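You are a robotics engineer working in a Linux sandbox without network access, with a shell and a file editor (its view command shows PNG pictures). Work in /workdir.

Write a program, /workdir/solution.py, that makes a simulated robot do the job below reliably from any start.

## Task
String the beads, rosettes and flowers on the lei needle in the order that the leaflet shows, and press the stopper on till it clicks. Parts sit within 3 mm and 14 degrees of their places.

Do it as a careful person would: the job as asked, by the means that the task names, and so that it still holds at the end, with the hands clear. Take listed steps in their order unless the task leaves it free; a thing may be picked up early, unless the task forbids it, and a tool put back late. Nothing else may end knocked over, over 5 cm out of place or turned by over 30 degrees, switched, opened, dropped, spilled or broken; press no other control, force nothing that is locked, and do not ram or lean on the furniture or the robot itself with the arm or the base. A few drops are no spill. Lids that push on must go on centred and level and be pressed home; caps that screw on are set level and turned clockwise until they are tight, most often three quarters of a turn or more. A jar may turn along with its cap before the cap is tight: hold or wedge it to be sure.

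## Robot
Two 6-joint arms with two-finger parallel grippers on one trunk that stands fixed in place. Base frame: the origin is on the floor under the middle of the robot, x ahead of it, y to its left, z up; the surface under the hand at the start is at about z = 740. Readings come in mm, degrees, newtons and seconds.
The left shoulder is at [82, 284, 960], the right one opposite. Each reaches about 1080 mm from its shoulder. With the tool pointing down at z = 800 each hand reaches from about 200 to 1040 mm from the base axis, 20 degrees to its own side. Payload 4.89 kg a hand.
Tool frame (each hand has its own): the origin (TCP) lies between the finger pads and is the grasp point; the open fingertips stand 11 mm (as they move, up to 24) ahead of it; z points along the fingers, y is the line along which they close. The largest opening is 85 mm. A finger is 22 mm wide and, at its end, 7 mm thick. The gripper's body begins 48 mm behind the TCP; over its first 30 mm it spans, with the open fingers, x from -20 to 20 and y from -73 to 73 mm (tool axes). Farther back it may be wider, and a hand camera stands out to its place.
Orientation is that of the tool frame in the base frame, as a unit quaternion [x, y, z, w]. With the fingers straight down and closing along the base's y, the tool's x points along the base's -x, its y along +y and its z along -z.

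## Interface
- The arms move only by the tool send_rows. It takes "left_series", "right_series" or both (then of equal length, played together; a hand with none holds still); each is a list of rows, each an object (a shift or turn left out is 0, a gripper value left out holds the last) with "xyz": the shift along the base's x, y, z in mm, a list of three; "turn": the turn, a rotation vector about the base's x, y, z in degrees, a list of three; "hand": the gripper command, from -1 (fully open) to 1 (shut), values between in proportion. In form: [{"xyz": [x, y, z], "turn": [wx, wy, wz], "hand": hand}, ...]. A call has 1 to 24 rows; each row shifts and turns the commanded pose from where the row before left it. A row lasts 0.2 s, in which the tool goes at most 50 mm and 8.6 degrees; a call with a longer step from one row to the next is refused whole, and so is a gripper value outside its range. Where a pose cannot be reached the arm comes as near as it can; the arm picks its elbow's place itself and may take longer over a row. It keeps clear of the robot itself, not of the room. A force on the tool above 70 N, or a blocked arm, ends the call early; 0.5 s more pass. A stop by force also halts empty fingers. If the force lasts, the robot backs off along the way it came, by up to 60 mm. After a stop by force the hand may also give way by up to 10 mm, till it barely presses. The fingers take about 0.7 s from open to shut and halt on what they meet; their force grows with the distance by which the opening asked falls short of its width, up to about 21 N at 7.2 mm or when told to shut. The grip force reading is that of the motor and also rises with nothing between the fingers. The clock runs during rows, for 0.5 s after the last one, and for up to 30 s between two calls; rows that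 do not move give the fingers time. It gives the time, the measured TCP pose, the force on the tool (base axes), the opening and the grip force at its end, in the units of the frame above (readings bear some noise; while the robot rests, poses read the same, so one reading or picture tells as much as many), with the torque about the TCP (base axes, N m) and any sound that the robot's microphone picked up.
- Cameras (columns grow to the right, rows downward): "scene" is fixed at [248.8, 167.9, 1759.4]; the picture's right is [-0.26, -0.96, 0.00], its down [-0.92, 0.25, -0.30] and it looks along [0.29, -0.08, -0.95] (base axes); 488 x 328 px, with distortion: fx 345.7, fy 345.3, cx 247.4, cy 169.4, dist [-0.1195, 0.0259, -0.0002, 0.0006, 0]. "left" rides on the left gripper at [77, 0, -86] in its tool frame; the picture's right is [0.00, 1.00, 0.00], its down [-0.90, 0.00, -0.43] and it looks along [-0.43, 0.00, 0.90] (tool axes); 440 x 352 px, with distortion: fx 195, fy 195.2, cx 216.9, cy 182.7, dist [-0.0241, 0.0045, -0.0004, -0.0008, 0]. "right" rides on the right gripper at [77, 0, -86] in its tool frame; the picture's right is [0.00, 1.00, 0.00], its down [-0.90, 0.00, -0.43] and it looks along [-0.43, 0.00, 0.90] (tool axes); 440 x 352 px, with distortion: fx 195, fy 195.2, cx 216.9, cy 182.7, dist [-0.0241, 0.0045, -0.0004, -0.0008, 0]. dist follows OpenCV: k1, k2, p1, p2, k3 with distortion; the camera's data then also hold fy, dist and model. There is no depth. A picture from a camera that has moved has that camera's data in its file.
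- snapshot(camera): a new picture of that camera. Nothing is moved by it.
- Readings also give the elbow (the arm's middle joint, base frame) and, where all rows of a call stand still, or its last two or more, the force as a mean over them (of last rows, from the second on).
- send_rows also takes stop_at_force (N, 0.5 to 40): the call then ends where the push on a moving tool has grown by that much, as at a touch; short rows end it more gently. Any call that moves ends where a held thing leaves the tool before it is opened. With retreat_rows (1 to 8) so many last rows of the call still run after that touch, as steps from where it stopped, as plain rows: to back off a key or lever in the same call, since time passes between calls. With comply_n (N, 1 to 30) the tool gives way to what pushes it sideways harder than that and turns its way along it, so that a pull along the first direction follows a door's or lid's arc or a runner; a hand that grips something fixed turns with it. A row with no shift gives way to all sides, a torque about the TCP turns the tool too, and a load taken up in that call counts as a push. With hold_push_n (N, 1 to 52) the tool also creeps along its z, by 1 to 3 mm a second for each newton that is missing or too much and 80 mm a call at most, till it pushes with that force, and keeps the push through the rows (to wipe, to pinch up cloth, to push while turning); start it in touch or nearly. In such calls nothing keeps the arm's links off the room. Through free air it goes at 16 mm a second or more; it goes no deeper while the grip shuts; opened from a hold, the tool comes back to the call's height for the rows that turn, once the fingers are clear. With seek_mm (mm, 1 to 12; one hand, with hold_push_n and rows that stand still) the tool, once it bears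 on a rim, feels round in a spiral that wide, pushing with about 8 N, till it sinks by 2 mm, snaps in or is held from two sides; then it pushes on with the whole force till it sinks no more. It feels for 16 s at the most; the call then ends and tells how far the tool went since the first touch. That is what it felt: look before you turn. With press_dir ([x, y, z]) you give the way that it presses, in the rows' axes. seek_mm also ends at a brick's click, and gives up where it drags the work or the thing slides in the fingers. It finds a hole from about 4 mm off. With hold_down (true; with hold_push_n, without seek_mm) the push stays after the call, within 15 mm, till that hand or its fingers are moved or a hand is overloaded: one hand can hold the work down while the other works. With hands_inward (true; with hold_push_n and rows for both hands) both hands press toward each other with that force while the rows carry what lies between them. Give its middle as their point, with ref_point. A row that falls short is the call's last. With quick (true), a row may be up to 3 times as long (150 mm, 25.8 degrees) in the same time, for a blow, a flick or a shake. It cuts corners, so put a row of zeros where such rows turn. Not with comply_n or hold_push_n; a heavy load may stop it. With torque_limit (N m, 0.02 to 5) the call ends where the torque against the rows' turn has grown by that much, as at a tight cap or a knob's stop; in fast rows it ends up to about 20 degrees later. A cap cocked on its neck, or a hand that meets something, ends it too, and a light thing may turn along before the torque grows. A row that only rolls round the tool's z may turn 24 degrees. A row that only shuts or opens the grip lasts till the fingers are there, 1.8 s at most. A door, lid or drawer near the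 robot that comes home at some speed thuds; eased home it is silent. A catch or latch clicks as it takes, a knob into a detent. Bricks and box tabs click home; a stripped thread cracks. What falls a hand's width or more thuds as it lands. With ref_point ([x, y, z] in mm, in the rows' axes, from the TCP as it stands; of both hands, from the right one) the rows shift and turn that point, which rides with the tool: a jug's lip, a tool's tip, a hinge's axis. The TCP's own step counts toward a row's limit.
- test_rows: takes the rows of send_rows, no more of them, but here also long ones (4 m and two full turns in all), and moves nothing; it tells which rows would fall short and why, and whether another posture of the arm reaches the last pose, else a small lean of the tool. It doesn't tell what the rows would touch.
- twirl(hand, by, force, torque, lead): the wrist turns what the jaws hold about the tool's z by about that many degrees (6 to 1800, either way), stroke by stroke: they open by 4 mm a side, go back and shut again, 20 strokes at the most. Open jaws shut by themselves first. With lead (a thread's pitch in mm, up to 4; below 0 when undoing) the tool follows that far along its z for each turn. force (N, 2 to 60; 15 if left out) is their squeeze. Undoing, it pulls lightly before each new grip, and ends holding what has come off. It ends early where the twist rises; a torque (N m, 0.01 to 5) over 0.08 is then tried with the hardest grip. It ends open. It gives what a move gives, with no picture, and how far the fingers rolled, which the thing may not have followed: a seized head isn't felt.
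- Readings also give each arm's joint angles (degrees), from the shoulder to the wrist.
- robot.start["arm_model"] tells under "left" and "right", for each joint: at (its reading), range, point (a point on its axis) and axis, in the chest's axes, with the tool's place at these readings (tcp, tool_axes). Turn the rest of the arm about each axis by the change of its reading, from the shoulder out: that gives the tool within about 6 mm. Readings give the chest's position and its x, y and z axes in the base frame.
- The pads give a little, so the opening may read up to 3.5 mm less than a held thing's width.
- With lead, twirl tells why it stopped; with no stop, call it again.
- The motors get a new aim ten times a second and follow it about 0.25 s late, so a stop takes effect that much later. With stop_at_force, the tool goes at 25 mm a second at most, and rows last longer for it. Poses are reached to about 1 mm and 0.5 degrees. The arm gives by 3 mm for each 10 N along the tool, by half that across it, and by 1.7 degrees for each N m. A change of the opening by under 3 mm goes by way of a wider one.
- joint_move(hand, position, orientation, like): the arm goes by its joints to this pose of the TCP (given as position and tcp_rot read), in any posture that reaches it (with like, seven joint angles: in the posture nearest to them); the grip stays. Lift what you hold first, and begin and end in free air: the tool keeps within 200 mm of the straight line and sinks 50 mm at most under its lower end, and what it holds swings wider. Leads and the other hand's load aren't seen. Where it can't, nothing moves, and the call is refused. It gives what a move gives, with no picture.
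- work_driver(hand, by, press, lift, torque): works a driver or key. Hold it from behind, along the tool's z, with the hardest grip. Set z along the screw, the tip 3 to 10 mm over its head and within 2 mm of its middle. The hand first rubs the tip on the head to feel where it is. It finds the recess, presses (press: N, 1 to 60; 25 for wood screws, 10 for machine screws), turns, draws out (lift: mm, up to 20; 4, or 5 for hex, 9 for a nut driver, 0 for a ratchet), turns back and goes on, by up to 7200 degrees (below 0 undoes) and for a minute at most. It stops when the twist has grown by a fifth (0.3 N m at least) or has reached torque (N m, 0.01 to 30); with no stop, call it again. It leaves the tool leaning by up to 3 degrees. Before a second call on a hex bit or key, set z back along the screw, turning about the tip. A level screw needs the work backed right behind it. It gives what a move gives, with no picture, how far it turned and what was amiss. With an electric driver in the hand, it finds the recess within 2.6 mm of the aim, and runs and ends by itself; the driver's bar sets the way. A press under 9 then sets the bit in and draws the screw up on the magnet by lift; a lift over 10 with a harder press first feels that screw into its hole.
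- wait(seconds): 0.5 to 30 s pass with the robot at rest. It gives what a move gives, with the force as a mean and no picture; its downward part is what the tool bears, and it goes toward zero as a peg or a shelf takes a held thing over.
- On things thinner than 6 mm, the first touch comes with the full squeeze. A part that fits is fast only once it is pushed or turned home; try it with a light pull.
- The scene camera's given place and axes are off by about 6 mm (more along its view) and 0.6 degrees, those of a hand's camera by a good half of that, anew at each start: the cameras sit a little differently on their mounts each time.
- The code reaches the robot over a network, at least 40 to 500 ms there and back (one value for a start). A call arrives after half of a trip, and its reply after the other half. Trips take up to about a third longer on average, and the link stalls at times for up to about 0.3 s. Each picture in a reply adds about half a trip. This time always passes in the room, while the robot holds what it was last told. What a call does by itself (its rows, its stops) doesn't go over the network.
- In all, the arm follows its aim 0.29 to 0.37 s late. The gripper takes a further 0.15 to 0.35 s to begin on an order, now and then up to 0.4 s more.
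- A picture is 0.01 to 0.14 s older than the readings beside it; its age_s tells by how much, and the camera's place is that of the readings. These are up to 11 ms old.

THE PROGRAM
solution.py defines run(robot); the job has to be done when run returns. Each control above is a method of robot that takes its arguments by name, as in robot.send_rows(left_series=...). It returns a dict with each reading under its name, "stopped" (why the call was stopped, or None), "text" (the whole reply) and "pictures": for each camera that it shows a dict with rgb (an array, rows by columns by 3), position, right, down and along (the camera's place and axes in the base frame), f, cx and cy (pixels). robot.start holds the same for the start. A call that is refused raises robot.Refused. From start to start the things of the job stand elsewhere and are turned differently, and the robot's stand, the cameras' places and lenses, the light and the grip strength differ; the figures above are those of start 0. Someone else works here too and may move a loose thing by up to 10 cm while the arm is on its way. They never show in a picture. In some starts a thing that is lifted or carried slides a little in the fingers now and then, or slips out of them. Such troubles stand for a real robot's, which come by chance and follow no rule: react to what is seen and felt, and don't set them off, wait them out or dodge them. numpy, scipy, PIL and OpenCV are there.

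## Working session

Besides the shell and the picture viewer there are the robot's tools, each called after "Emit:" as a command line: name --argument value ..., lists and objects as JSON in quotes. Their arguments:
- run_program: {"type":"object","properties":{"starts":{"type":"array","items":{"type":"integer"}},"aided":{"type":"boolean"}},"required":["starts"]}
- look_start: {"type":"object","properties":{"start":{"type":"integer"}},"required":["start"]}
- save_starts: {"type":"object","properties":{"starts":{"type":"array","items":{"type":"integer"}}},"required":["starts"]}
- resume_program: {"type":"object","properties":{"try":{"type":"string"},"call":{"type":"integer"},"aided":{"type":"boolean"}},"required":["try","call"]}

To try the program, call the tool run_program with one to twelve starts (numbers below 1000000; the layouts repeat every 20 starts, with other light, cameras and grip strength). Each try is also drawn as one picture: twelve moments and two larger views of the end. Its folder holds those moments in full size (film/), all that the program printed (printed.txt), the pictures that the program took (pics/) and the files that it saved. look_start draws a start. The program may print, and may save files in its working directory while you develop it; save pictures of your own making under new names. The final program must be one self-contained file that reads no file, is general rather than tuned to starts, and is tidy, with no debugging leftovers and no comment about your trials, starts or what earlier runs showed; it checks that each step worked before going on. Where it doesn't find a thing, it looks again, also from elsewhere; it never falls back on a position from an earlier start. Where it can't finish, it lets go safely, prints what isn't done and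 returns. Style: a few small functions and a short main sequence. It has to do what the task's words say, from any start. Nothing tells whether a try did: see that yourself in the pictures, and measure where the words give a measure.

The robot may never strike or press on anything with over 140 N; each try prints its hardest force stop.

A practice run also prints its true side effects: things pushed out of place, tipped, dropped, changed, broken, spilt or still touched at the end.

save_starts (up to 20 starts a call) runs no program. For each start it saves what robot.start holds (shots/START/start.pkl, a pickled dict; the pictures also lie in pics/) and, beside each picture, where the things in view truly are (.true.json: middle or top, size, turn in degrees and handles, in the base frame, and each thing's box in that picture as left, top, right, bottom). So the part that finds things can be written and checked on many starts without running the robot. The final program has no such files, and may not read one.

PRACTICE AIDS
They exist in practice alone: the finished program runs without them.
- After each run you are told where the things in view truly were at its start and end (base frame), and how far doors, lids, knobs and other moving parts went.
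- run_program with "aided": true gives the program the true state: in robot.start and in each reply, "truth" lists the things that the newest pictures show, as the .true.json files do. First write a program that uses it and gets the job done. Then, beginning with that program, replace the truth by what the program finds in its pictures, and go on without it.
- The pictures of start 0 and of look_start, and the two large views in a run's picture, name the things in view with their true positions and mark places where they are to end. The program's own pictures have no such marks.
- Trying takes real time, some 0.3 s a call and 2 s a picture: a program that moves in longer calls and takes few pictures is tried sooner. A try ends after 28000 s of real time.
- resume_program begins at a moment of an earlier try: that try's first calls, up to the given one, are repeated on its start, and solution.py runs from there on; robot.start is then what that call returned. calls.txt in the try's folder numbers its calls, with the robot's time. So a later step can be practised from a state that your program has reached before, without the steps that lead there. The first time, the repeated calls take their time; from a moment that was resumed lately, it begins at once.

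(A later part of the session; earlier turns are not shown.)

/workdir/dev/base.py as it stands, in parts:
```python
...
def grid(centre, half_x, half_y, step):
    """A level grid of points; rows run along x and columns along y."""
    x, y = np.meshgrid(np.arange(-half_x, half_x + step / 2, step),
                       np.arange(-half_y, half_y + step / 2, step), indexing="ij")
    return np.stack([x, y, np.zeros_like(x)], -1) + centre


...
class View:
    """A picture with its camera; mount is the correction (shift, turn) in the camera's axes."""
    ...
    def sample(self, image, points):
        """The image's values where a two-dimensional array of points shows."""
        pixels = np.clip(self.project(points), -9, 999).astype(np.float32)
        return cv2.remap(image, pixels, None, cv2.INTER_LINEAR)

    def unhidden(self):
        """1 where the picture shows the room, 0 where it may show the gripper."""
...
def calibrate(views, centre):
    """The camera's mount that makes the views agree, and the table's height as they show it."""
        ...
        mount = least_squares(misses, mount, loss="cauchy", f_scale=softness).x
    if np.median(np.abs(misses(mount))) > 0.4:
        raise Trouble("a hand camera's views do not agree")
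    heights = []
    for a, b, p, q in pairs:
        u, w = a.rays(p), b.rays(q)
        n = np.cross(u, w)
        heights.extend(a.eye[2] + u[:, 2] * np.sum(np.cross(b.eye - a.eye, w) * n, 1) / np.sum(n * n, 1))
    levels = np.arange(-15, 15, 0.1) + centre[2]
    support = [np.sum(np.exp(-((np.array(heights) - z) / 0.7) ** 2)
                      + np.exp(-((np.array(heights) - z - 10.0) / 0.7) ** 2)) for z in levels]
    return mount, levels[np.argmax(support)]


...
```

Emit:
run_program --starts '[20,22,23,24,25,27,29,31,32,34,36,39]' --aided true

```text
start 20: the program ran to its end; ended at 110 s after 110 calls; force stops 0; side effects: none; picture: runs/010_start20/film.png
truly, at the start (base frame, mm): glass bead middle [755.0, 250.0, 747.0], turned -38.0 degrees; ribbon rosette middle [670.0, 198.0, 762.0], turned -73.0 degrees; lei flower middle [570.0, -261.0, 761.0], turned -56.0 degrees; pearl bead middle [513.0, -122.0, 757.0], turned 63.0 degrees; ribbon rosette middle [670.0, 290.0, 762.0], turned -22.0 degrees; lei flower middle [670.0, -176.0, 761.0], turned -5.0 degrees; glass bead middle [500.0, 267.0, 757.0], turned -78.0 degrees; ribbon rosette middle [570.0, 198.0, 762.0], turned 29.0 degrees; lei flower middle [570.0, -176.0, 761.0], turned 46.0 degrees; pearl bead middle [470.0, 118.0, 747.0], turned -109.0 degrees; ribbon rosette middle [570.0, 290.0, 762.0], turned 80.0 degrees; lei flower middle [670.0, -261.0, 761.0], turned 97.0 degrees; glass bead middle [670.0, 358.0, 748.0], turned 173.0 degrees; needle stopper middle [737.0, -276.0, 760.0], turned -40.0 degrees; strand petal board middle [620.0, -193.0, 751.0], turned -90.0 degrees; lei needle stand middle [610.0, 10.0, 820.0], turned -90.0 degrees
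truly, at the end (base frame, mm): glass bead middle [755.0, 250.0, 747.0], turned -38.0 degrees; ribbon rosette middle [670.0, 198.0, 762.0], turned -73.0 degrees; lei flower middle [570.0, -261.0, 761.0], turned -56.0 degrees; pearl bead middle [513.0, -122.0, 757.0], turned 63.0 degrees; ribbon rosette middle [670.0, 290.0, 762.0], turned -22.0 degrees; lei flower middle [670.0, -176.0, 761.0], turned -5.0 degrees; glass bead middle [500.0, 267.0, 757.0], turned -78.0 degrees; ribbon rosette middle [570.0, 198.0, 762.0], turned 29.0 degrees; lei flower middle [570.0, -176.0, 761.0], turned 46.0 degrees; pearl bead middle [470.0, 118.0, 747.0], turned -109.0 degrees; ribbon rosette middle [570.0, 290.0, 762.0], turned 80.0 degrees; lei flower middle [670.0, -261.0, 761.0], turned 97.0 degrees; needle stopper middle [737.0, -276.0, 760.0], turned -40.0 degrees; strand rosette board middle [620.0, 213.0, 751.0], turned -90.0 degrees; strand petal board middle [620.0, -193.0, 751.0], turned -90.0 degrees

start 22: the program ran to its end; ended at 136 s after 110 calls; force stops 0; side effects: none; picture: runs/010_start22/film.png
truly, at the start (base frame, mm): glass bead middle [906.0, 312.0, 748.0], turned -77.0 degrees; ribbon rosette middle [820.0, 199.0, 762.0], turned -73.0 degrees; lei flower middle [711.0, -266.0, 761.0], turned -60.0 degrees; pearl bead middle [691.0, 5.0, 750.0], turned -18.0 degrees; ribbon rosette middle [820.0, 291.0, 762.0], turned -22.0 degrees; lei flower middle [817.0, -188.0, 761.0], turned -9.0 degrees; glass bead middle [856.0, 86.0, 757.0], turned -83.0 degrees; ribbon rosette middle [720.0, 199.0, 762.0], turned 29.0 degrees; lei flower middle [717.0, -181.0, 761.0], turned 42.0 degrees; pearl bead middle [607.0,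 84.0, 747.0], turned -178.0 degrees; ribbon rosette middle [720.0, 291.0, 762.0], turned 80.0 degrees; lei flower middle [811.0, -273.0, 761.0], turned 93.0 degrees; glass bead middle [832.0, 33.0, 750.0], turned -38.0 degrees; needle stopper middle [852.0, -109.0, 761.0], turned 104.0 degrees; strand petal board middle [766.0, -202.0, 751.0], turned -94.0 degrees; lei needle stand middle [760.0, 10.0, 820.0], turned -90.0 degrees
truly, at the end (base frame, mm): glass bead middle [906.0, 312.0, 748.0], turned -77.0 degrees; ribbon rosette middle [820.0, 199.0, 762.0], turned -73.0 degrees; lei flower middle [711.0, -266.0, 761.0], turned -60.0 degrees; pearl bead middle [691.0, 5.0, 750.0], turned -18.0 degrees; ribbon rosette middle [820.0, 291.0, 762.0], turned -22.0 degrees; lei flower middle [817.0, -188.0, 761.0], turned -9.0 degrees; glass bead middle [856.0, 86.0, 757.0], turned -83.0 degrees; ribbon rosette middle [720.0, 199.0, 762.0], turned 29.0 degrees; lei flower middle [717.0, -181.0, 761.0], turned 42.0 degrees; pearl bead middle [607.0, 84.0, 747.0], turned -178.0 degrees; ribbon rosette middle [720.0, 291.0, 762.0], turned 80.0 degrees; lei flower middle [811.0, -273.0, 761.0], turned 93.0 degrees; glass bead middle [832.0, 33.0, 750.0], turned -38.0 degrees; needle stopper middle [852.0, -109.0, 761.0], turned 104.0 degrees

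start 23: the program ran to its end; ended at 145 s after 110 calls; force stops 0; side effects: none; picture: runs/010_start23/film.png
truly, at the start (base frame, mm): glass bead middle [420.0, 345.0, 747.0], turned 105.0 degrees; ribbon rosette middle [620.0, 298.0, 762.0], turned -73.0 degrees; lei flower middle [520.0, -161.0, 761.0], turned -56.0 degrees; pearl bead middle [610.0, -246.0, 747.0], turned 65.0 degrees; ribbon rosette middle [620.0, 390.0, 762.0], turned -22.0 degrees; lei flower middle [620.0, -76.0, 761.0], turned -5.0 degrees; glass bead middle [483.0, 114.0, 750.0], turned -92.0 degrees; ribbon rosette middle [520.0, 299.0, 762.0], turned 29.0 degrees; lei flower middle [520.0, -76.0, 761.0], turned 46.0 degrees; pearl bead middle [417.0, -151.0, 748.0], turned -79.0 degrees; ribbon rosette middle [520.0, 391.0, 762.0], turned 80.0 degrees; lei flower middle [620.0, -161.0, 761.0], turned 97.0 degrees; glass bead middle [451.0, 168.0, 750.0], turned -33.0 degrees; needle stopper middle [422.0, 206.0, 750.0], turned 13.0 degrees; strand petal board middle [570.0, -93.0, 751.0], turned -90.0 degrees; strand rosette board middle [570.0, 313.0, 751.0], turned -90.0 degrees
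truly, at the end (base frame, mm): glass bead middle [420.0, 345.0, 747.0], turned 105.0 degrees; ribbon rosette middle [620.0, 298.0, 762.0], turned -73.0 degrees; lei flower middle [520.0, -161.0, 761.0], turned -56.0 degrees; pearl bead middle [610.0, -246.0, 747.0], turned 65.0 degrees; ribbon rosette middle [620.0, 390.0, 762.0], turned -22.0 degrees; lei flower middle [620.0, -76.0, 761.0], turned -5.0 degrees; glass bead middle [483.0, 114.0, 750.0], turned -92.0 degrees; ribbon rosette middle [520.0, 299.0, 762.0], turned 29.0 degrees; lei flower middle [520.0, -76.0, 761.0], turned 46.0 degrees; pearl bead middle [417.0, -151.0, 748.0], turned -79.0 degrees; ribbon rosette middle [520.0, 391.0, 762.0], turned 80.0 degrees; lei flower middle [620.0, -161.0, 761.0], turned 97.0 degrees; glass bead middle [451.0, 168.0, 750.0], turned -33.0 degrees; needle stopper middle [422.0, 206.0, 750.0], turned 13.0 degrees; strand rosette board middle [570.0, 313.0, 751.0], turned -90.0 degrees; strand petal board middle [570.0, -93.0, 751.0], turned -90.0 degrees

start 24: the program ran to its end; ended at 116 s after 110 calls; force stops 0; side effects: none; picture: runs/010_start24/film.png
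truly, at the start (base frame, mm): glass bead middle [757.0, 127.0, 748.0], turned 100.0 degrees; ribbon rosette middle [670.0, 199.0, 762.0], turned -73.0 degrees; lei flower middle [570.0, -261.0, 761.0], turned -56.0 degrees; pearl bead middle [485.0, -303.0, 747.0], turned 143.0 degrees; ribbon rosette middle [670.0, 291.0, 762.0], turned -22.0 degrees; lei flower middle [670.0, -176.0, 762.0], turned -5.0 degrees; glass bead middle [614.0, 388.0, 747.0], turned -170.0 degrees; ribbon rosette middle [570.0, 199.0, 762.0], turned 29.0 degrees; lei flower middle [570.0, -176.0, 761.0], turned 46.0 degrees; pearl bead middle [711.0, -57.0, 749.0], turned 154.0 degrees; ribbon rosette middle [570.0, 291.0, 762.0], turned 80.0 degrees; lei flower middle [670.0, -261.0, 761.0], turned 97.0 degrees; glass bead middle [755.0, 275.0, 747.0], turned 145.0 degrees; needle stopper middle [464.0, -17.0, 750.0], turned -70.0 degrees; strand petal board middle [620.0, -193.0, 751.0], turned -90.0 degrees; lei needle stand middle [610.0, 10.0, 820.0], turned -90.0 degrees
truly, at the end (base frame, mm): glass bead middle [757.0, 127.0, 748.0], turned 100.0 degrees; ribbon rosette middle [670.0, 199.0, 762.0], turned -73.0 degrees; lei flower middle [570.0, -261.0, 761.0], turned -56.0 degrees; pearl bead middle [485.0, -303.0, 747.0], turned 143.0 degrees; ribbon rosette middle [670.0, 291.0, 762.0], turned -22.0 degrees; lei flower middle [670.0, -176.0, 762.0], turned -5.0 degrees; glass bead middle [614.0, 388.0, 747.0], turned -170.0 degrees; ribbon rosette middle [570.0, 199.0, 762.0], turned 29.0 degrees; lei flower middle [570.0, -176.0, 761.0], turned 46.0 degrees; pearl bead middle [711.0, -57.0, 749.0], turned 154.0 degrees; ribbon rosette middle [570.0, 291.0, 762.0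], turned 80.0 degrees; lei flower middle [670.0, -261.0, 761.0], turned 97.0 degrees; glass bead middle [755.0, 275.0, 747.0], turned 145.0 degrees; needle stopper middle [448.0, 76.0, 750.0], turned -75.0 degrees; strand petal board middle [620.0, -193.0, 751.0], turned -90.0 degrees; strand rosette board middle [620.0, 213.0, 751.0], turned -90.0 degrees

start 25: the program ran to its end; ended at 163 s after 110 calls; force stops 0; side effects: none; picture: runs/010_start25/film.png
truly, at the start (base frame, mm): glass bead middle [436.0, 260.0, 749.0], turned -122.0 degrees; ribbon rosette middle [620.0, 248.0, 762.0], turned -73.0 degrees; lei flower middle [520.0, -210.0, 761.0], turned -56.0 degrees; pearl bead middle [645.0, 9.0, 750.0], turned 59.0 degrees; ribbon rosette middle [620.0, 341.0, 762.0], turned -22.0 degrees; lei flower middle [620.0, -125.0, 761.0], turned -5.0 degrees; glass bead middle [610.0, 440.0, 747.0], turned 10.0 degrees; ribbon rosette middle [520.0, 249.0, 762.0], turned 29.0 degrees; lei flower middle [520.0, -125.0, 761.0], turned 46.0 degrees; pearl bead middle [411.0, 165.0, 747.0], turned 128.0 degrees; ribbon rosette middle [520.0, 341.0, 762.0], turned 80.0 degrees; lei flower middle [620.0, -210.0, 761.0], turned 97.0 degrees; glass bead middle [488.0, 102.0, 750.0], turned -92.0 degrees; needle stopper middle [539.0, -23.0, 760.0], turned -80.0 degrees; strand petal board middle [570.0, -143.0, 751.0], turned -90.0 degrees; lei needle stand middle [560.0, 60.0, 820.0], turned -90.0 degrees
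truly, at the end (base frame, mm): glass bead middle [436.0, 260.0, 749.0], turned -122.0 degrees; ribbon rosette middle [620.0, 248.0, 762.0], turned -73.0 degrees; lei flower middle [520.0, -210.0, 761.0], turned -56.0 degrees; pearl bead middle [645.0, 9.0, 750.0], turned 59.0 degrees; ribbon rosette middle [620.0, 341.0, 762.0], turned -22.0 degrees; lei flower middle [620.0, -125.0, 761.0], turned -5.0 degrees; glass bead middle [610.0, 440.0, 747.0], turned 10.0 degrees; ribbon rosette middle [520.0, 249.0, 762.0], turned 29.0 degrees; lei flower middle [520.0, -125.0, 761.0], turned 46.0 degrees; pearl bead middle [411.0, 165.0, 747.0], turned 128.0 degrees; ribbon rosette middle [520.0, 341.0, 762.0], turned 80.0 degrees; lei flower middle [620.0, -210.0, 761.0], turned 97.0 degrees; glass bead middle [488.0, 102.0, 750.0], turned -92.0 degrees; needle stopper middle [539.0, -23.0, 760.0], turned -80.0 degrees; strand rosette board middle [570.0, 263.0, 751.0], turned -90.0 degrees; strand petal board middle [570.0, -143.0, 751.0], turned -90.0 degrees

start 27: the program ran to its end; ended at 114 s after 110 calls; force stops 0; side effects: none; picture: runs/010_start27/film.png
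truly, at the start (base frame, mm): glass bead middle [869.0, 181.0, 757.0], turned -172.0 degrees; ribbon rosette middle [820.0, 248.0, 762.0], turned -73.0 degrees; lei flower middle [720.0, -211.0, 761.0], turned -56.0 degrees; pearl bead middle [903.0, -101.0, 749.0], turned -176.0 degrees; ribbon rosette middle [820.0, 340.0, 762.0], turned -22.0 degrees; lei flower middle [820.0, -126.0, 761.0], turned -5.0 degrees; glass bead middle [636.0, 373.0, 747.0], turned 118.0 degrees; ribbon rosette middle [720.0, 248.0, 762.0], turned 29.0 degrees; lei flower middle [720.0, -126.0, 761.0], turned 46.0 degrees; pearl bead middle [853.0, 5.0, 750.0], turned -8.0 degrees; ribbon rosette middle [720.0, 340.0, 762.0], turned 80.0 degrees; lei flower middle [820.0, -211.0, 761.0], turned 97.0 degrees; glass bead middle [878.0, 106.0, 750.0], turned -175.0 degrees; needle stopper middle [635.0, 25.0, 750.0], turned -154.0 degrees; strand rosette board middle [770.0, 263.0, 751.0], turned -90.0 degrees; strand petal board middle [770.0, -143.0, 751.0], turned -90.0 degrees
truly, at the end (base frame, mm): glass bead middle [869.0, 181.0, 757.0], turned -172.0 degrees; ribbon rosette middle [820.0, 248.0, 762.0], turned -73.0 degrees; lei flower middle [720.0, -211.0, 761.0], turned -56.0 degrees; pearl bead middle [903.0, -101.0, 749.0], turned -176.0 degrees; ribbon rosette middle [820.0, 340.0, 762.0], turned -22.0 degrees; lei flower middle [820.0, -126.0, 761.0], turned -5.0 degrees; glass bead middle [636.0, 373.0, 747.0], turned 118.0 degrees; ribbon rosette middle [720.0, 248.0, 762.0], turned 29.0 degrees; lei flower middle [720.0, -126.0, 761.0], turned 46.0 degrees; pearl bead middle [853.0, 5.0, 750.0], turned -8.0 degrees; ribbon rosette middle [720.0, 340.0, 762.0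], turned 80.0 degrees; lei flower middle [820.0, -211.0, 761.0], turned 97.0 degrees; glass bead middle [878.0, 106.0, 750.0], turned -175.0 degrees; needle stopper middle [635.0, 25.0, 750.0], turned -154.0 degrees; strand petal board middle [770.0, -143.0, 751.0], turned -90.0 degrees; strand rosette board middle [770.0, 263.0, 751.0], turned -90.0 degrees

start 29: the program ran to its end; ended at 116 s after 110 calls; force stops 0; side effects: none; picture: runs/010_start29/film.png
truly, at the start (base frame, mm): glass bead middle [506.0, -191.0, 747.0], turned 10.0 degrees; ribbon rosette middle [720.0, 98.0, 762.0], turned -73.0 degrees; lei flower middle [620.0, -361.0, 761.0], turned -56.0 degrees; pearl bead middle [676.0, -448.0, 747.0], turned -111.0 degrees; ribbon rosette middle [720.0, 190.0, 762.0], turned -22.0 degrees; lei flower middle [720.0, -276.0, 761.0], turned -5.0 degrees; glass bead middle [507.0, 40.0, 747.0], turned 38.0 degrees; ribbon rosette middle [620.0, 99.0, 762.0], turned 29.0 degrees; lei flower middle [620.0, -276.0, 761.0], turned 46.0 degrees; pearl bead middle [533.0, -267.0, 747.0], turned 125.0 degrees; ribbon rosette middle [620.0, 191.0, 762.0], turned 80.0 degrees; lei flower middle [720.0, -361.0, 761.0], turned 97.0 degrees; glass bead middle [741.0, -93.0, 750.0], turned -105.0 degrees; needle stopper middle [575.0, -157.0, 752.0], turned -160.0 degrees; strand rosette board middle [670.0, 113.0, 751.0], turned -90.0 degrees; lei needle stand middle [660.0, -90.0, 820.0], turned -90.0 degrees
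truly, at the end (base frame, mm): glass bead middle [506.0, -191.0, 747.0], turned 10.0 degrees; ribbon rosette middle [720.0, 98.0, 762.0], turned -73.0 degrees; lei flower middle [620.0, -361.0, 761.0], turned -56.0 degrees; pearl bead middle [676.0, -448.0, 747.0], turned -111.0 degrees; ribbon rosette middle [720.0, 190.0, 762.0], turned -22.0 degrees; lei flower middle [720.0, -276.0, 761.0], turned -5.0 degrees; glass bead middle [507.0, 40.0, 747.0], turned 38.0 degrees; ribbon rosette middle [620.0, 99.0, 762.0], turned 29.0 degrees; lei flower middle [620.0, -276.0, 761.0], turned 46.0 degrees; pearl bead middle [533.0, -267.0, 747.0], turned 125.0 degrees; ribbon rosette middle [620.0, 191.0, 762.0], turned 80.0 degrees; lei flower middle [720.0, -361.0, 761.0], turned 97.0 degrees; glass bead middle [741.0, -93.0, 750.0], turned -105.0 degrees; needle stopper middle [575.0, -157.0, 752.0], turned -160.0 degrees; strand rosette board middle [670.0, 113.0, 751.0], turned -90.0 degrees; strand petal board middle [670.0, -293.0, 751.0], turned -90.0 degrees

start 31: the program ran to its end; ended at 131 s after 110 calls; force stops 0; side effects: none; picture: runs/010_start31/film.png
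truly, at the start (base frame, mm): glass bead middle [845.0, 77.0, 749.0], turned 120.0 degrees; ribbon rosette middle [770.0, 199.0, 762.0], turned -73.0 degrees; lei flower middle [670.0, -261.0, 761.0], turned -56.0 degrees; pearl bead middle [753.0, -359.0, 747.0], turned 52.0 degrees; ribbon rosette middle [770.0, 291.0, 762.0], turned -22.0 degrees; lei flower middle [770.0, -176.0, 761.0], turned -5.0 degrees; glass bead middle [798.0, 68.0, 750.0], turned 164.0 degrees; ribbon rosette middle [670.0, 199.0, 762.0], turned 29.0 degrees; lei flower middle [670.0, -176.0, 761.0], turned 46.0 degrees; pearl bead middle [819.0, 12.0, 750.0], turned 126.0 degrees; ribbon rosette middle [670.0, 291.0, 762.0], turned 80.0 degrees; lei flower middle [770.0, -261.0, 761.0], turned 97.0 degrees; glass bead middle [559.0, 77.0, 747.0], turned 103.0 degrees; needle stopper middle [561.0, -43.0, 750.0], turned 36.0 degrees; strand petal board middle [720.0, -193.0, 751.0], turned -90.0 degrees; strand rosette board middle [720.0, 213.0, 751.0], turned -90.0 degrees
truly, at the end (base frame, mm): glass bead middle [845.0, 77.0, 749.0], turned 120.0 degrees; ribbon rosette middle [770.0, 199.0, 762.0], turned -73.0 degrees; lei flower middle [670.0, -261.0, 761.0], turned -56.0 degrees; pearl bead middle [753.0, -359.0, 747.0], turned 52.0 degrees; ribbon rosette middle [770.0, 291.0, 762.0], turned -22.0 degrees; lei flower middle [770.0, -176.0, 761.0], turned -5.0 degrees; glass bead middle [798.0, 68.0, 750.0], turned 164.0 degrees; ribbon rosette middle [670.0, 199.0, 762.0], turned 29.0 degrees; lei flower middle [670.0, -176.0, 761.0], turned 46.0 degrees; pearl bead middle [819.0, 12.0, 750.0], turned 126.0 degrees; ribbon rosette middle [670.0, 291.0, 762.0], turned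 80.0 degrees; lei flower middle [770.0, -261.0, 761.0], turned 97.0 degrees; glass bead middle [559.0, 77.0, 747.0], turned 103.0 degrees; needle stopper middle [561.0, -43.0, 750.0], turned 36.0 degrees; strand rosette board middle [720.0, 213.0, 751.0], turned -90.0 degrees; strand petal board middle [720.0, -193.0, 751.0], turned -90.0 degrees

start 32: the program ran to its end; ended at 110 s after 110 calls; force stops 0; side effects: none; picture: runs/010_start32/film.png
truly, at the start (base frame, mm): glass bead middle [773.0, -3.0, 750.0], turned 174.0 degrees; ribbon rosette middle [720.0, 149.0, 762.0], turned -73.0 degrees; lei flower middle [620.0, -311.0, 761.0], turned -56.0 degrees; pearl bead middle [572.0, -92.0, 750.0], turned -135.0 degrees; ribbon rosette middle [720.0, 241.0, 762.0], turned -22.0 degrees; lei flower middle [720.0, -226.0, 761.0], turned -5.0 degrees; glass bead middle [804.0, 128.0, 749.0], turned -158.0 degrees; ribbon rosette middle [620.0, 149.0, 762.0], turned 29.0 degrees; lei flower middle [620.0, -226.0, 761.0], turned 46.0 degrees; pearl bead middle [787.0, -278.0, 757.0], turned 50.0 degrees; ribbon rosette middle [620.0, 241.0, 762.0], turned 80.0 degrees; lei flower middle [720.0, -311.0, 761.0], turned 97.0 degrees; glass bead middle [719.0, 332.0, 747.0], turned 31.0 degrees; needle stopper middle [784.0, -317.0, 760.0], turned 78.0 degrees; strand rosette board middle [670.0, 163.0, 751.0], turned -90.0 degrees; strand petal board middle [670.0, -243.0, 751.0], turned -90.0 degrees
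truly, at the end (base frame, mm): glass bead middle [778.0, -1.0, 750.0], turned 174.0 degrees; ribbon rosette middle [720.0, 149.0, 762.0], turned -73.0 degrees; lei flower middle [620.0, -311.0, 761.0], turned -56.0 degrees; pearl bead middle [578.0, -91.0, 750.0], turned -134.0 degrees; ribbon rosette middle [720.0, 241.0, 762.0], turned -22.0 degrees; lei flower middle [720.0, -226.0, 761.0], turned -5.0 degrees; glass bead middle [804.0, 128.0, 749.0], turned -158.0 degrees; ribbon rosette middle [620.0, 149.0, 762.0], turned 29.0 degrees; lei flower middle [620.0, -226.0, 761.0], turned 46.0 degrees; pearl bead middle [787.0, -278.0, 757.0], turned 50.0 degrees; ribbon rosette middle [620.0, 241.0, 762.0], turned 80.0 degrees; lei flower middle [720.0, -311.0, 761.0], turned 97.0 degrees; glass bead middle [719.0, 332.0, 747.0], turned 31.0 degrees; needle stopper middle [784.0, -317.0, 760.0], turned 78.0 degrees; strand petal board middle [670.0, -243.0, 751.0], turned -90.0 degrees; strand rosette board middle [670.0, 163.0, 751.0], turned -90.0 degrees

start 34: the program ran to its end; ended at 133 s after 110 calls; force stops 0; side effects: none; picture: runs/010_start34/film.png
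truly, at the start (base frame, mm): glass bead middle [734.0, 125.0, 757.0], turned 96.0 degrees; ribbon rosette middle [670.0, 148.0, 762.0], turned -73.0 degrees; lei flower middle [570.0, -310.0, 761.0], turned -56.0 degrees; pearl bead middle [737.0, -236.0, 757.0], turned -70.0 degrees; ribbon rosette middle [670.0, 240.0, 762.0], turned -22.0 degrees; lei flower middle [670.0, -225.0, 761.0], turned -5.0 degrees; glass bead middle [485.0, 76.0, 747.0], turned -74.0 degrees; ribbon rosette middle [570.0, 148.0, 762.0], turned 29.0 degrees; lei flower middle [570.0, -225.0, 761.0], turned 46.0 degrees; pearl bead middle [480.0, -243.0, 747.0], turned 5.0 degrees; ribbon rosette middle [570.0, 240.0, 762.0], turned 80.0 degrees; lei flower middle [670.0, -310.0, 761.0], turned 97.0 degrees; glass bead middle [459.0, -87.0, 747.0], turned -178.0 degrees; needle stopper middle [626.0, -392.0, 748.0], turned 8.0 degrees; strand rosette board middle [620.0, 163.0, 751.0], turned -90.0 degrees; strand petal board middle [620.0, -243.0, 751.0], turned -90.0 degrees
truly, at the end (base frame, mm): glass bead middle [734.0, 125.0, 757.0], turned 96.0 degrees; ribbon rosette middle [670.0, 148.0, 762.0], turned -73.0 degrees; lei flower middle [570.0, -310.0, 761.0], turned -56.0 degrees; pearl bead middle [737.0, -236.0, 757.0], turned -70.0 degrees; ribbon rosette middle [670.0, 240.0, 762.0], turned -22.0 degrees; lei flower middle [670.0, -225.0, 761.0], turned -5.0 degrees; glass bead middle [485.0, 76.0, 747.0], turned -74.0 degrees; ribbon rosette middle [570.0, 148.0, 762.0], turned 29.0 degrees; lei flower middle [570.0, -225.0, 761.0], turned 46.0 degrees; pearl bead middle [480.0, -243.0, 747.0], turned 5.0 degrees; ribbon rosette middle [570.0, 240.0, 762.0],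 turned 80.0 degrees; lei flower middle [670.0, -310.0, 761.0], turned 97.0 degrees; glass bead middle [459.0, -87.0, 747.0], turned -178.0 degrees; needle stopper middle [626.0, -392.0, 748.0], turned 8.0 degrees; strand rosette board middle [620.0, 163.0, 751.0], turned -90.0 degrees; strand petal board middle [620.0, -243.0, 751.0], turned -90.0 degrees

start 36: the program ran to its end; ended at 103 s after 110 calls; force stops 0; side effects: none; picture: runs/010_start36/film.png
truly, at the start (base frame, mm): glass bead middle [570.0, 258.0, 747.0], turned -160.0 degrees; ribbon rosette middle [770.0, 249.0, 762.0], turned -73.0 degrees; lei flower middle [670.0, -211.0, 761.0], turned -56.0 degrees; pearl bead middle [826.0, 89.0, 750.0], turned 131.0 degrees; ribbon rosette middle [770.0, 341.0, 762.0], turned -22.0 degrees; lei flower middle [770.0, -126.0, 761.0], turned -5.0 degrees; glass bead middle [615.0, 381.0, 757.0], turned 36.0 degrees; ribbon rosette middle [670.0, 249.0, 762.0], turned 29.0 degrees; lei flower middle [670.0, -126.0, 761.0], turned 46.0 degrees; pearl bead middle [566.0, -177.0, 747.0], turned 156.0 degrees; ribbon rosette middle [670.0, 341.0, 762.0], turned 80.0 degrees; lei flower middle [770.0, -211.0, 761.0], turned 97.0 degrees; glass bead middle [837.0, 276.0, 757.0], turned 149.0 degrees; needle stopper middle [868.0, -91.0, 748.0], turned 54.0 degrees; strand petal board middle [720.0, -143.0, 751.0], turned -90.0 degrees; lei needle stand middle [710.0, 60.0, 820.0], turned -90.0 degrees
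truly, at the end (base frame, mm): glass bead middle [570.0, 258.0, 747.0], turned -160.0 degrees; ribbon rosette middle [770.0, 249.0, 762.0], turned -73.0 degrees; lei flower middle [670.0, -211.0, 761.0], turned -56.0 degrees; pearl bead middle [826.0, 89.0, 750.0], turned 131.0 degrees; ribbon rosette middle [770.0, 341.0, 762.0], turned -22.0 degrees; lei flower middle [770.0, -126.0, 761.0], turned -5.0 degrees; ribbon rosette middle [670.0, 249.0, 762.0], turned 29.0 degrees; lei flower middle [670.0, -126.0, 761.0], turned 46.0 degrees; pearl bead middle [566.0, -177.0, 747.0], turned 156.0 degrees; lei flower middle [770.0, -211.0, 761.0], turned 97.0 degrees; glass bead middle [837.0, 276.0, 757.0], turned 149.0 degrees; needle stopper middle [901.0, -173.0, 748.0], turned 53.0 degrees; strand rosette board middle [720.0, 263.0, 751.0], turned -90.0 degrees; strand petal board middle [720.0, -143.0, 751.0], turned -90.0 degrees

start 39: the program ran to its end; ended at 108 s after 110 calls; force stops 0; side effects: none; picture: runs/010_start39/film.png
truly, at the start (base frame, mm): glass bead middle [664.0, 316.0, 757.0], turned -30.0 degrees; ribbon rosette middle [820.0, 198.0, 762.0], turned -73.0 degrees; lei flower middle [720.0, -260.0, 761.0], turned -56.0 degrees; pearl bead middle [662.0, -197.0, 757.0], turned -149.0 degrees; ribbon rosette middle [820.0, 290.0, 762.0], turned -22.0 degrees; lei flower middle [820.0, -175.0, 761.0], turned -5.0 degrees; glass bead middle [824.0, 101.0, 757.0], turned -31.0 degrees; ribbon rosette middle [720.0, 198.0, 762.0], turned 29.0 degrees; lei flower middle [720.0, -175.0, 761.0], turned 46.0 degrees; pearl bead middle [891.0, -39.0, 750.0], turned -31.0 degrees; ribbon rosette middle [720.0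, 290.0, 762.0], turned 80.0 degrees; lei flower middle [820.0, -260.0, 761.0], turned 97.0 degrees; glass bead middle [621.0, 138.0, 748.0], turned 139.0 degrees; needle stopper middle [831.0, -126.0, 760.0], turned -19.0 degrees; strand petal board middle [770.0, -193.0, 751.0], turned -90.0 degrees; strand rosette board middle [770.0, 213.0, 751.0], turned -90.0 degrees
truly, at the end (base frame, mm): ribbon rosette middle [820.0, 198.0, 762.0], turned -73.0 degrees; lei flower middle [720.0, -260.0, 761.0], turned -56.0 degrees; pearl bead middle [662.0, -197.0, 757.0], turned -149.0 degrees; ribbon rosette middle [820.0, 290.0, 762.0], turned -22.0 degrees; lei flower middle [820.0, -175.0, 761.0], turned -5.0 degrees; glass bead middle [824.0, 101.0, 757.0], turned -31.0 degrees; ribbon rosette middle [720.0, 198.0, 762.0], turned 29.0 degrees; lei flower middle [720.0, -175.0, 761.0], turned 46.0 degrees; pearl bead middle [891.0, -39.0, 750.0], turned -31.0 degrees; ribbon rosette middle [720.0, 290.0, 762.0], turned 80.0 degrees; lei flower middle [820.0, -260.0, 761.0], turned 97.0 degrees; glass bead middle [621.0, 138.0, 748.0], turned 139.0 degrees; needle stopper middle [826.0, -109.0, 758.0], turned 21.0 degrees; strand rosette board middle [770.0, 213.0, 751.0], turned -90.0 degrees; strand petal board middle [770.0, -193.0, 751.0], turned -90.0 degrees
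```

```bash
cd /workdir
cat > tmp/ld.py <<'E'
import pickle,glob,sys
sys.path.insert(0,'/workdir/dev')
from base import *
def load():
    D={}
    for f in sorted(glob.glob('/workdir/runs/0*/data.pkl')):
        D[int(f.split('start')[1].split('/')[0])]=pickle.load(open(f,'rb'))
    return dict(sorted(D.items()))
def tile(ims,cols):
    h=max(i.shape[0] for i in ims); w=max(i.shape[1] for i in ims)
    ims=[cv2.copyMakeBorder(np.ascontiguousarray(i),0,h-i.shape[0],0,w-i.shape[1],0) for i in ims]
    while len(ims)%cols: ims.append(np.zeros_like(ims[0]))
    return np.vstack([np.hstack(ims[i:i+cols]) for i in range(0,len(ims),cols)])
def save(name,rgb): cv2.imwrite('/workdir/tmp/'+name+'.png',np.ascontiguousarray(rgb[...,::-1]))
E
cat > tmp/a.py <<'E'
from ld import *
D=load()
d=D[20]
save('o',tile([p['rgb'][::-1,::-1] for p in d['left']],3))
print(d['left'][0].keys()); print(d['truth'][0])
E
cd tmp; python a.py
```

```text
dict_keys(['position', 'right', 'down', 'along', 'f', 'cx', 'cy', 'fy', 'dist', 'model', 'age_s', 'rgb'])
{'name': 'glass bead', 'centre': [755.0, 250.0, 747.0], 'size': [18.0, 18.0, 14.0], 'yaw': -38.0, 'tilt': 0, 'foot_top_z': [740.0, 754.0]}
```

View /workdir/tmp/o.png

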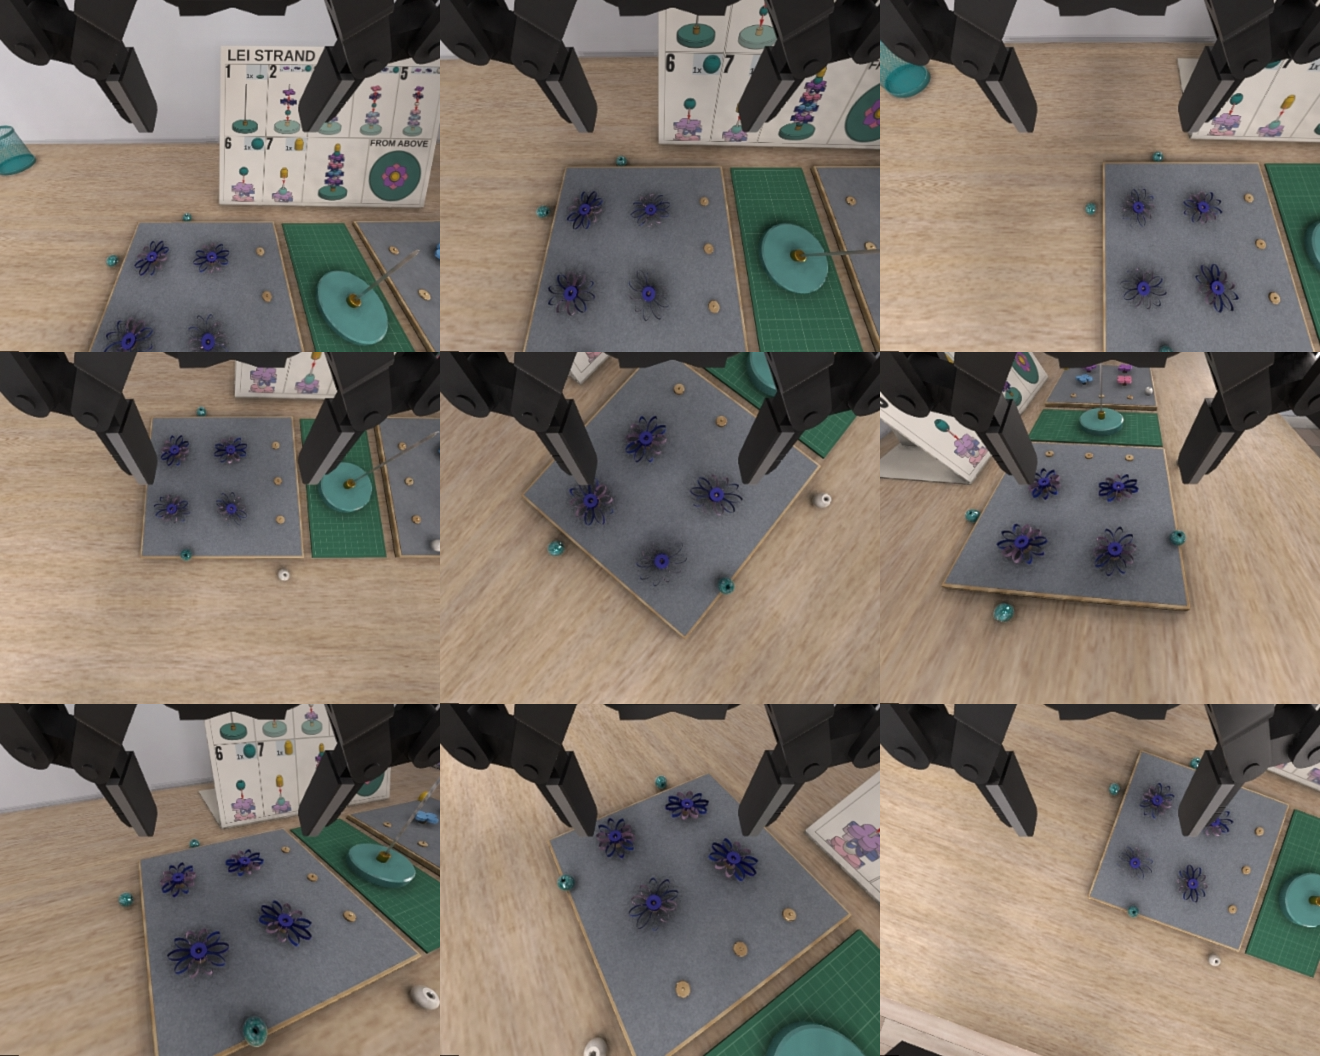

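```bash
cd /workdir/tmp; cat > a.py <<'E'
from ld import *
D=load()
ims=[]
for s,d in D.items():
    S=d['S']
    u,v=np.meshgrid(np.arange(330,-330,-1.),np.arange(300,0,-1.))
    P=S+np.stack([175+v*.5,u,v*.866],-1)
    row=[]
    for a in ('left','right'):
        V=View(d[a][0]); row.append(V.sample(d[a][0]['rgb'],P)[30:160])
    im=np.hstack(row); cv2.putText(im,str(s),(3,14),0,.6,(255,0,0),2); ims.append(im)
save('o',np.vstack(ims))
E
python a.py
```

```text
(no output)
```

View /workdir/tmp/o.png

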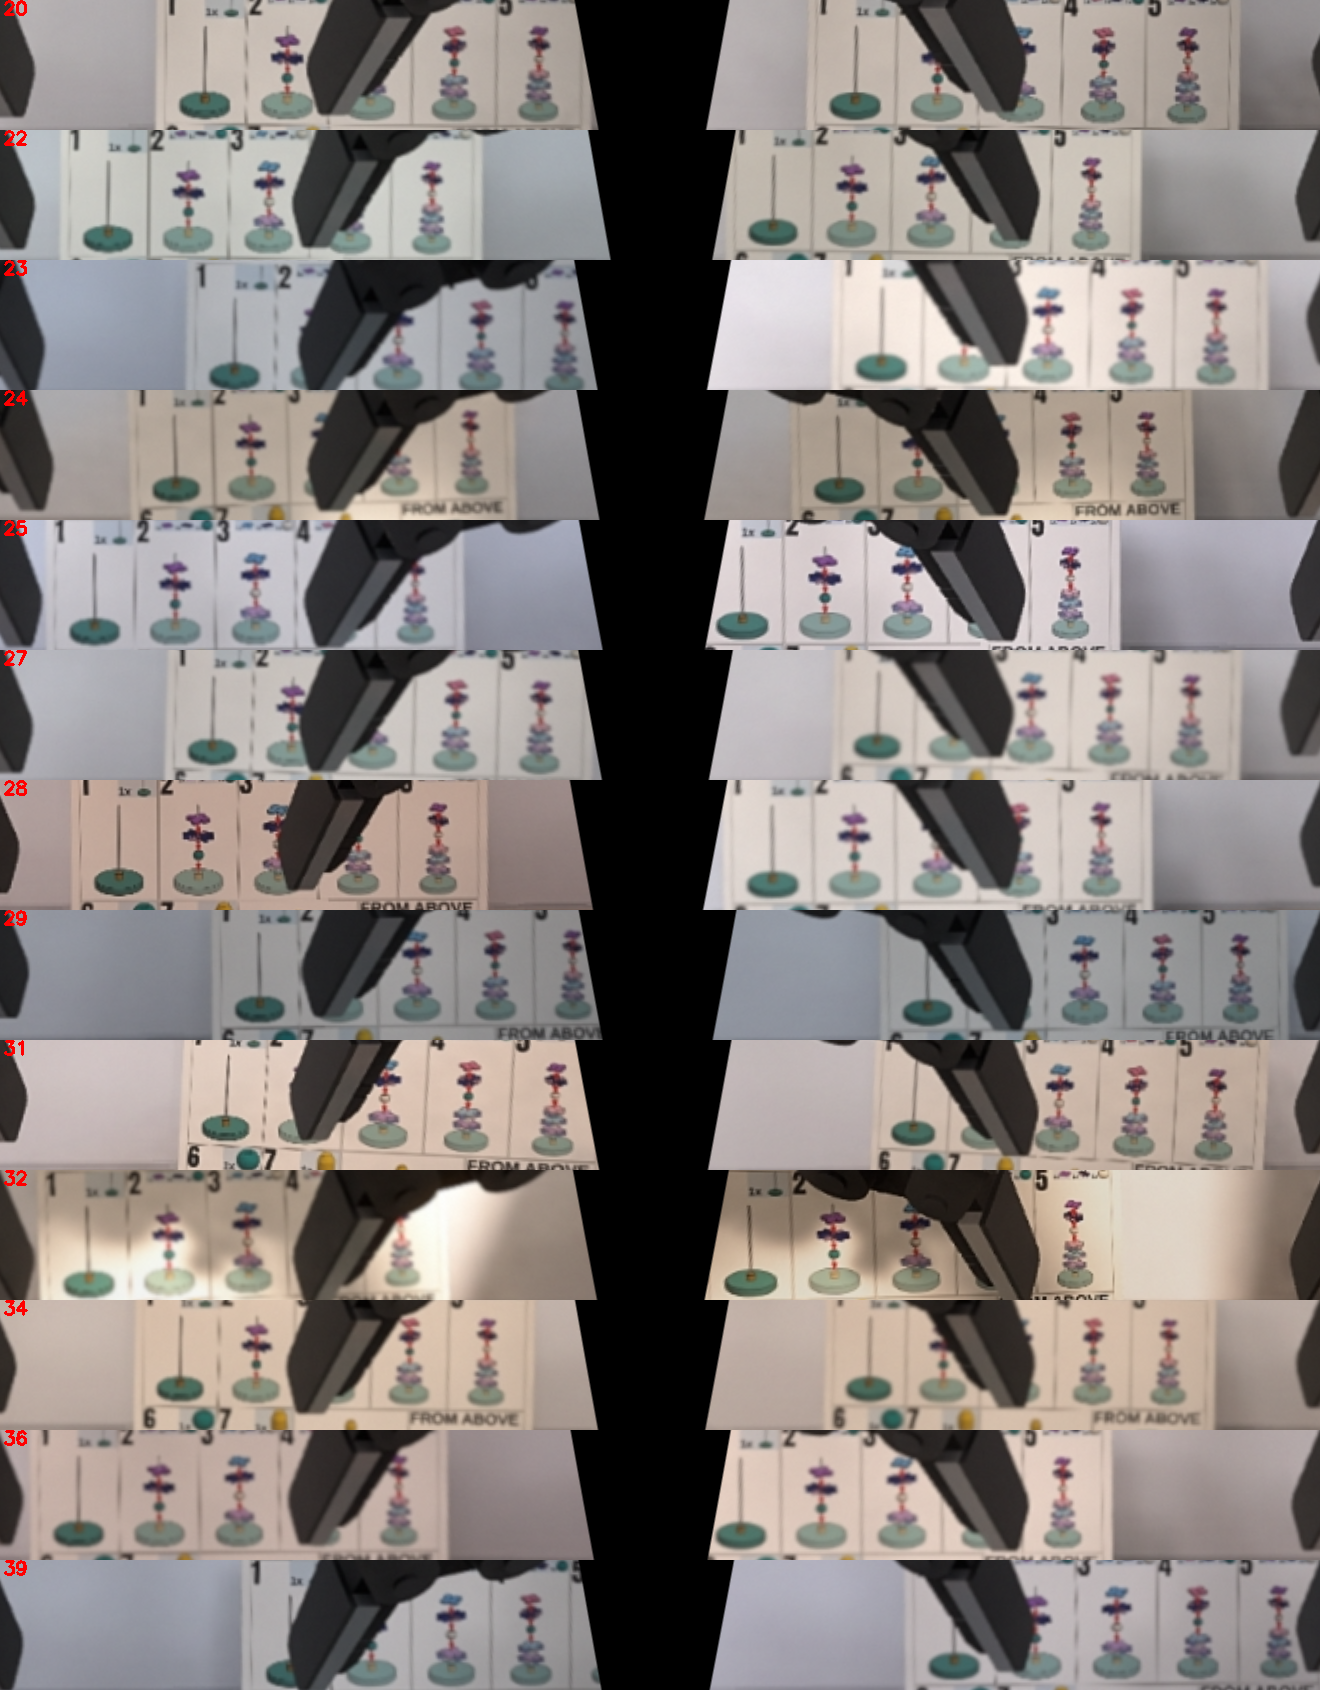

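```bash
cd /workdir/tmp; cat > calall.py <<'E'
from ld import *
import time
D=load(); M={}
np.set_printoptions(precision=2,suppress=True)
for s,d in D.items():
    for a,side in (('left',1),('right',-1)):
        t=time.time()
        V=[View(p,width=85) for p in d[a]]
        try:
            m,z=calibrate(V,d['S']+[0,side*200,0])
            V=[View(p,width=85) for p in d[a][1:8]]
            m2,z2=calibrate(V,d['S']+[0,side*200,0])
        except Trouble as e: print(s,a,e); continue
        M[s,a]=(m,z); print(s,a,m,round(z,1),m2-m,round(z2-z,1),round(time.time()-t,1))
pickle.dump(M,open('mounts.pkl','wb'))
E
python calall.py
```

```text
20 left [ 2.46 -1.34  6.17  0.    0.08  0.24] 739.7 [ 0.08 -0.03 -0.3  -0.01 -0.02 -0.  ] 0.1 3.7
20 right [ 1.6  -0.2  11.44 -0.21  0.05 -0.02] 740.5 [-0.07 -0.04  0.06 -0.02  0.01  0.03] 13.9 4.1
22 left [-1.38 -1.07 -2.75 -0.04 -0.04  0.24] 739.5 [-0.16  0.12 -0.01  0.03  0.03 -0.  ] 0.1 3.6
22 right [-1.48 -3.45 -3.58  0.07 -0.03 -0.12] 740.4 [ 0.21  0.25 -0.13  0.05 -0.04 -0.02] 0.0 4.1
23 left [ 3.13  2.92 -4.11 -0.23  0.27 -0.21] 739.7 [-0.14  0.39 -0.75  0.01  0.02 -0.04] 0.8 3.8
23 right [ 2.36 -3.24  8.54 -0.3  -0.14  0.06] 740.5 [ 0.14  0.03  0.12  0.02 -0.03 -0.02] 13.5 3.9
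24 left [ 5.97 -0.1  -3.53  0.01  0.05  0.03] 739.6 [-0.03  0.1   0.22  0.05  0.01  0.04] -0.2 3.8
24 right [-4.51  1.91 -0.66 -0.11  0.12 -0.17] 740.8 [-0.33 -0.19  0.3  -0.03  0.06  0.04] -0.2 3.6
25 left [ 4.41  1.33 -0.17 -0.34 -0.01 -0.12] 740.0 [ 0.24 -0.02  0.66  0.03 -0.02 -0.01] -0.4 4.0
25 right [ 0.08  1.43  2.06  0.28 -0.24 -0.25] 740.6 [ 0.02  0.32 -0.17  0.06 -0.   -0.  ] 0.2 4.1
27 left [ 1.33  0.53  2.19 -0.24  0.11  0.07] 739.9 [ 0.11  0.12 -0.04  0.01 -0.02 -0.02] 0.0 4.0
27 right [-4.36 -3.39  3.46 -0.05 -0.01  0.29] 740.3 [ 0.11  0.    0.06  0.03 -0.03 -0.06] 13.6 3.3
28 left [-2.9  -1.63  0.14  0.22  0.1   0.49] 739.8 [-0.08  0.2  -0.11  0.05  0.01  0.04] -0.1 3.4
28 right [ 1.01 -0.32  8.55  0.31 -0.27  0.77] 740.5 [-0.07  0.33 -0.31  0.05  0.01  0.03] 14.2 4.0
29 left [ 0.67 -2.38  6.6  -0.12  0.    0.08] 739.6 [ 0.01 -0.07  0.29  0.    0.01  0.02] -0.2 4.3
29 right [-0.62  2.47  0.83  0.07  0.11  0.01] 754.3 [ 0.07  0.14  0.3   0.05 -0.03 -0.02] -0.1 3.9
31 left [-1.39 -4.89  3.66 -0.03 -0.11  0.2 ] 739.5 [ 0.3   0.04  0.05  0.02 -0.06  0.02] -0.1 4.2
31 right [ 1.02 -0.59 -1.94  0.14  0.34  0.27] 740.6 [ 0.06 -0.04  0.1  -0.01 -0.01 -0.01] 13.7 4.4
32 left [ 0.28  2.75 -0.82 -0.33  0.27  0.14] 739.6 [ 0.57 -0.2  -0.43 -0.05 -0.12 -0.04] 0.1 4.2
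32 right [ 1.77  3.32 -5.53 -0.1  -0.03 -0.17] 740.3 [ 0.18 -0.08  0.29 -0.   -0.05  0.03] -0.2 4.7
34 left [-2.04  0.13  4.23  0.46 -0.24 -0.2 ] 739.9 [-0.02  0.24 -0.09  0.04  0.01 -0.01] 0.3 4.4
34 right [ 1.71 -3.35  1.28 -0.23  0.03 -0.18] 754.1 [ 0.07  0.07  0.33  0.04 -0.04 -0.02] -0.2 4.5
36 left [-0.76 -1.88  2.91 -0.11 -0.22  0.04] 739.5 [-0.1   0.17  0.3   0.05  0.03  0.04] -0.1 4.4
36 right [-0.26  1.63  1.82  0.17  0.12  0.05] 740.3 [-0.03 -0.17  0.48 -0.01 -0.01  0.03] 13.6 4.1
39 left [-0.19  5.16  0.27 -0.01 -0.41  0.14] 741.0 [ 0.37 -0.32  0.85 -0.02 -0.06 -0.  ] -1.2 4.3
39 right [ 0.72 -2.24  1.7   0.05  0.27  0.04] 753.9 [-0.2  -0.11  0.08  0.02  0.05 -0.02] -0.2 4.0
```

```bash
cd /workdir/tmp; sed -i 's/levels = np.arange(-15, 15, 0.1)/levels = np.arange(-6, 6, 0.1)/' ../dev/base.py; cat >> ld.py <<'E'
M=pickle.load(open('/workdir/tmp/mounts.pkl','rb'))
def views(D,s,a): return [View(p,M[s,a][0],85) for p in D[s][a]]
np.set_printoptions(precision=2,suppress=True,linewidth=170)
E
cat > a.py <<'E'
from ld import *
import warnings; warnings.simplefilter('ignore')
D=load()
ims=[]
for s,d in list(D.items())[:12]:
    S=d['S']
    G=grid(S+[0,0,15],220,440,1.35)
    st=[]
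    for a,side in (('left',1),('right',-1)):
        for V in views(D,s,a):
            c=V.sample(V.picture['rgb'],G).astype(np.float32); ok=(V.sample(V.unhidden(),G)>.99)&((G[...,1]-S[1])*side>0)
            c[~ok]=np.nan; st.append(c)
    im=np.uint8(np.nan_to_num(np.nanmedian(st,0)))[::-1,::-1].copy(); cv2.putText(im,str(s),(3,14),0,.6,(255,0,0),2); ims.append(im)
save('o',tile(ims,2))
E
python a.py
```

```text
(no output)
```

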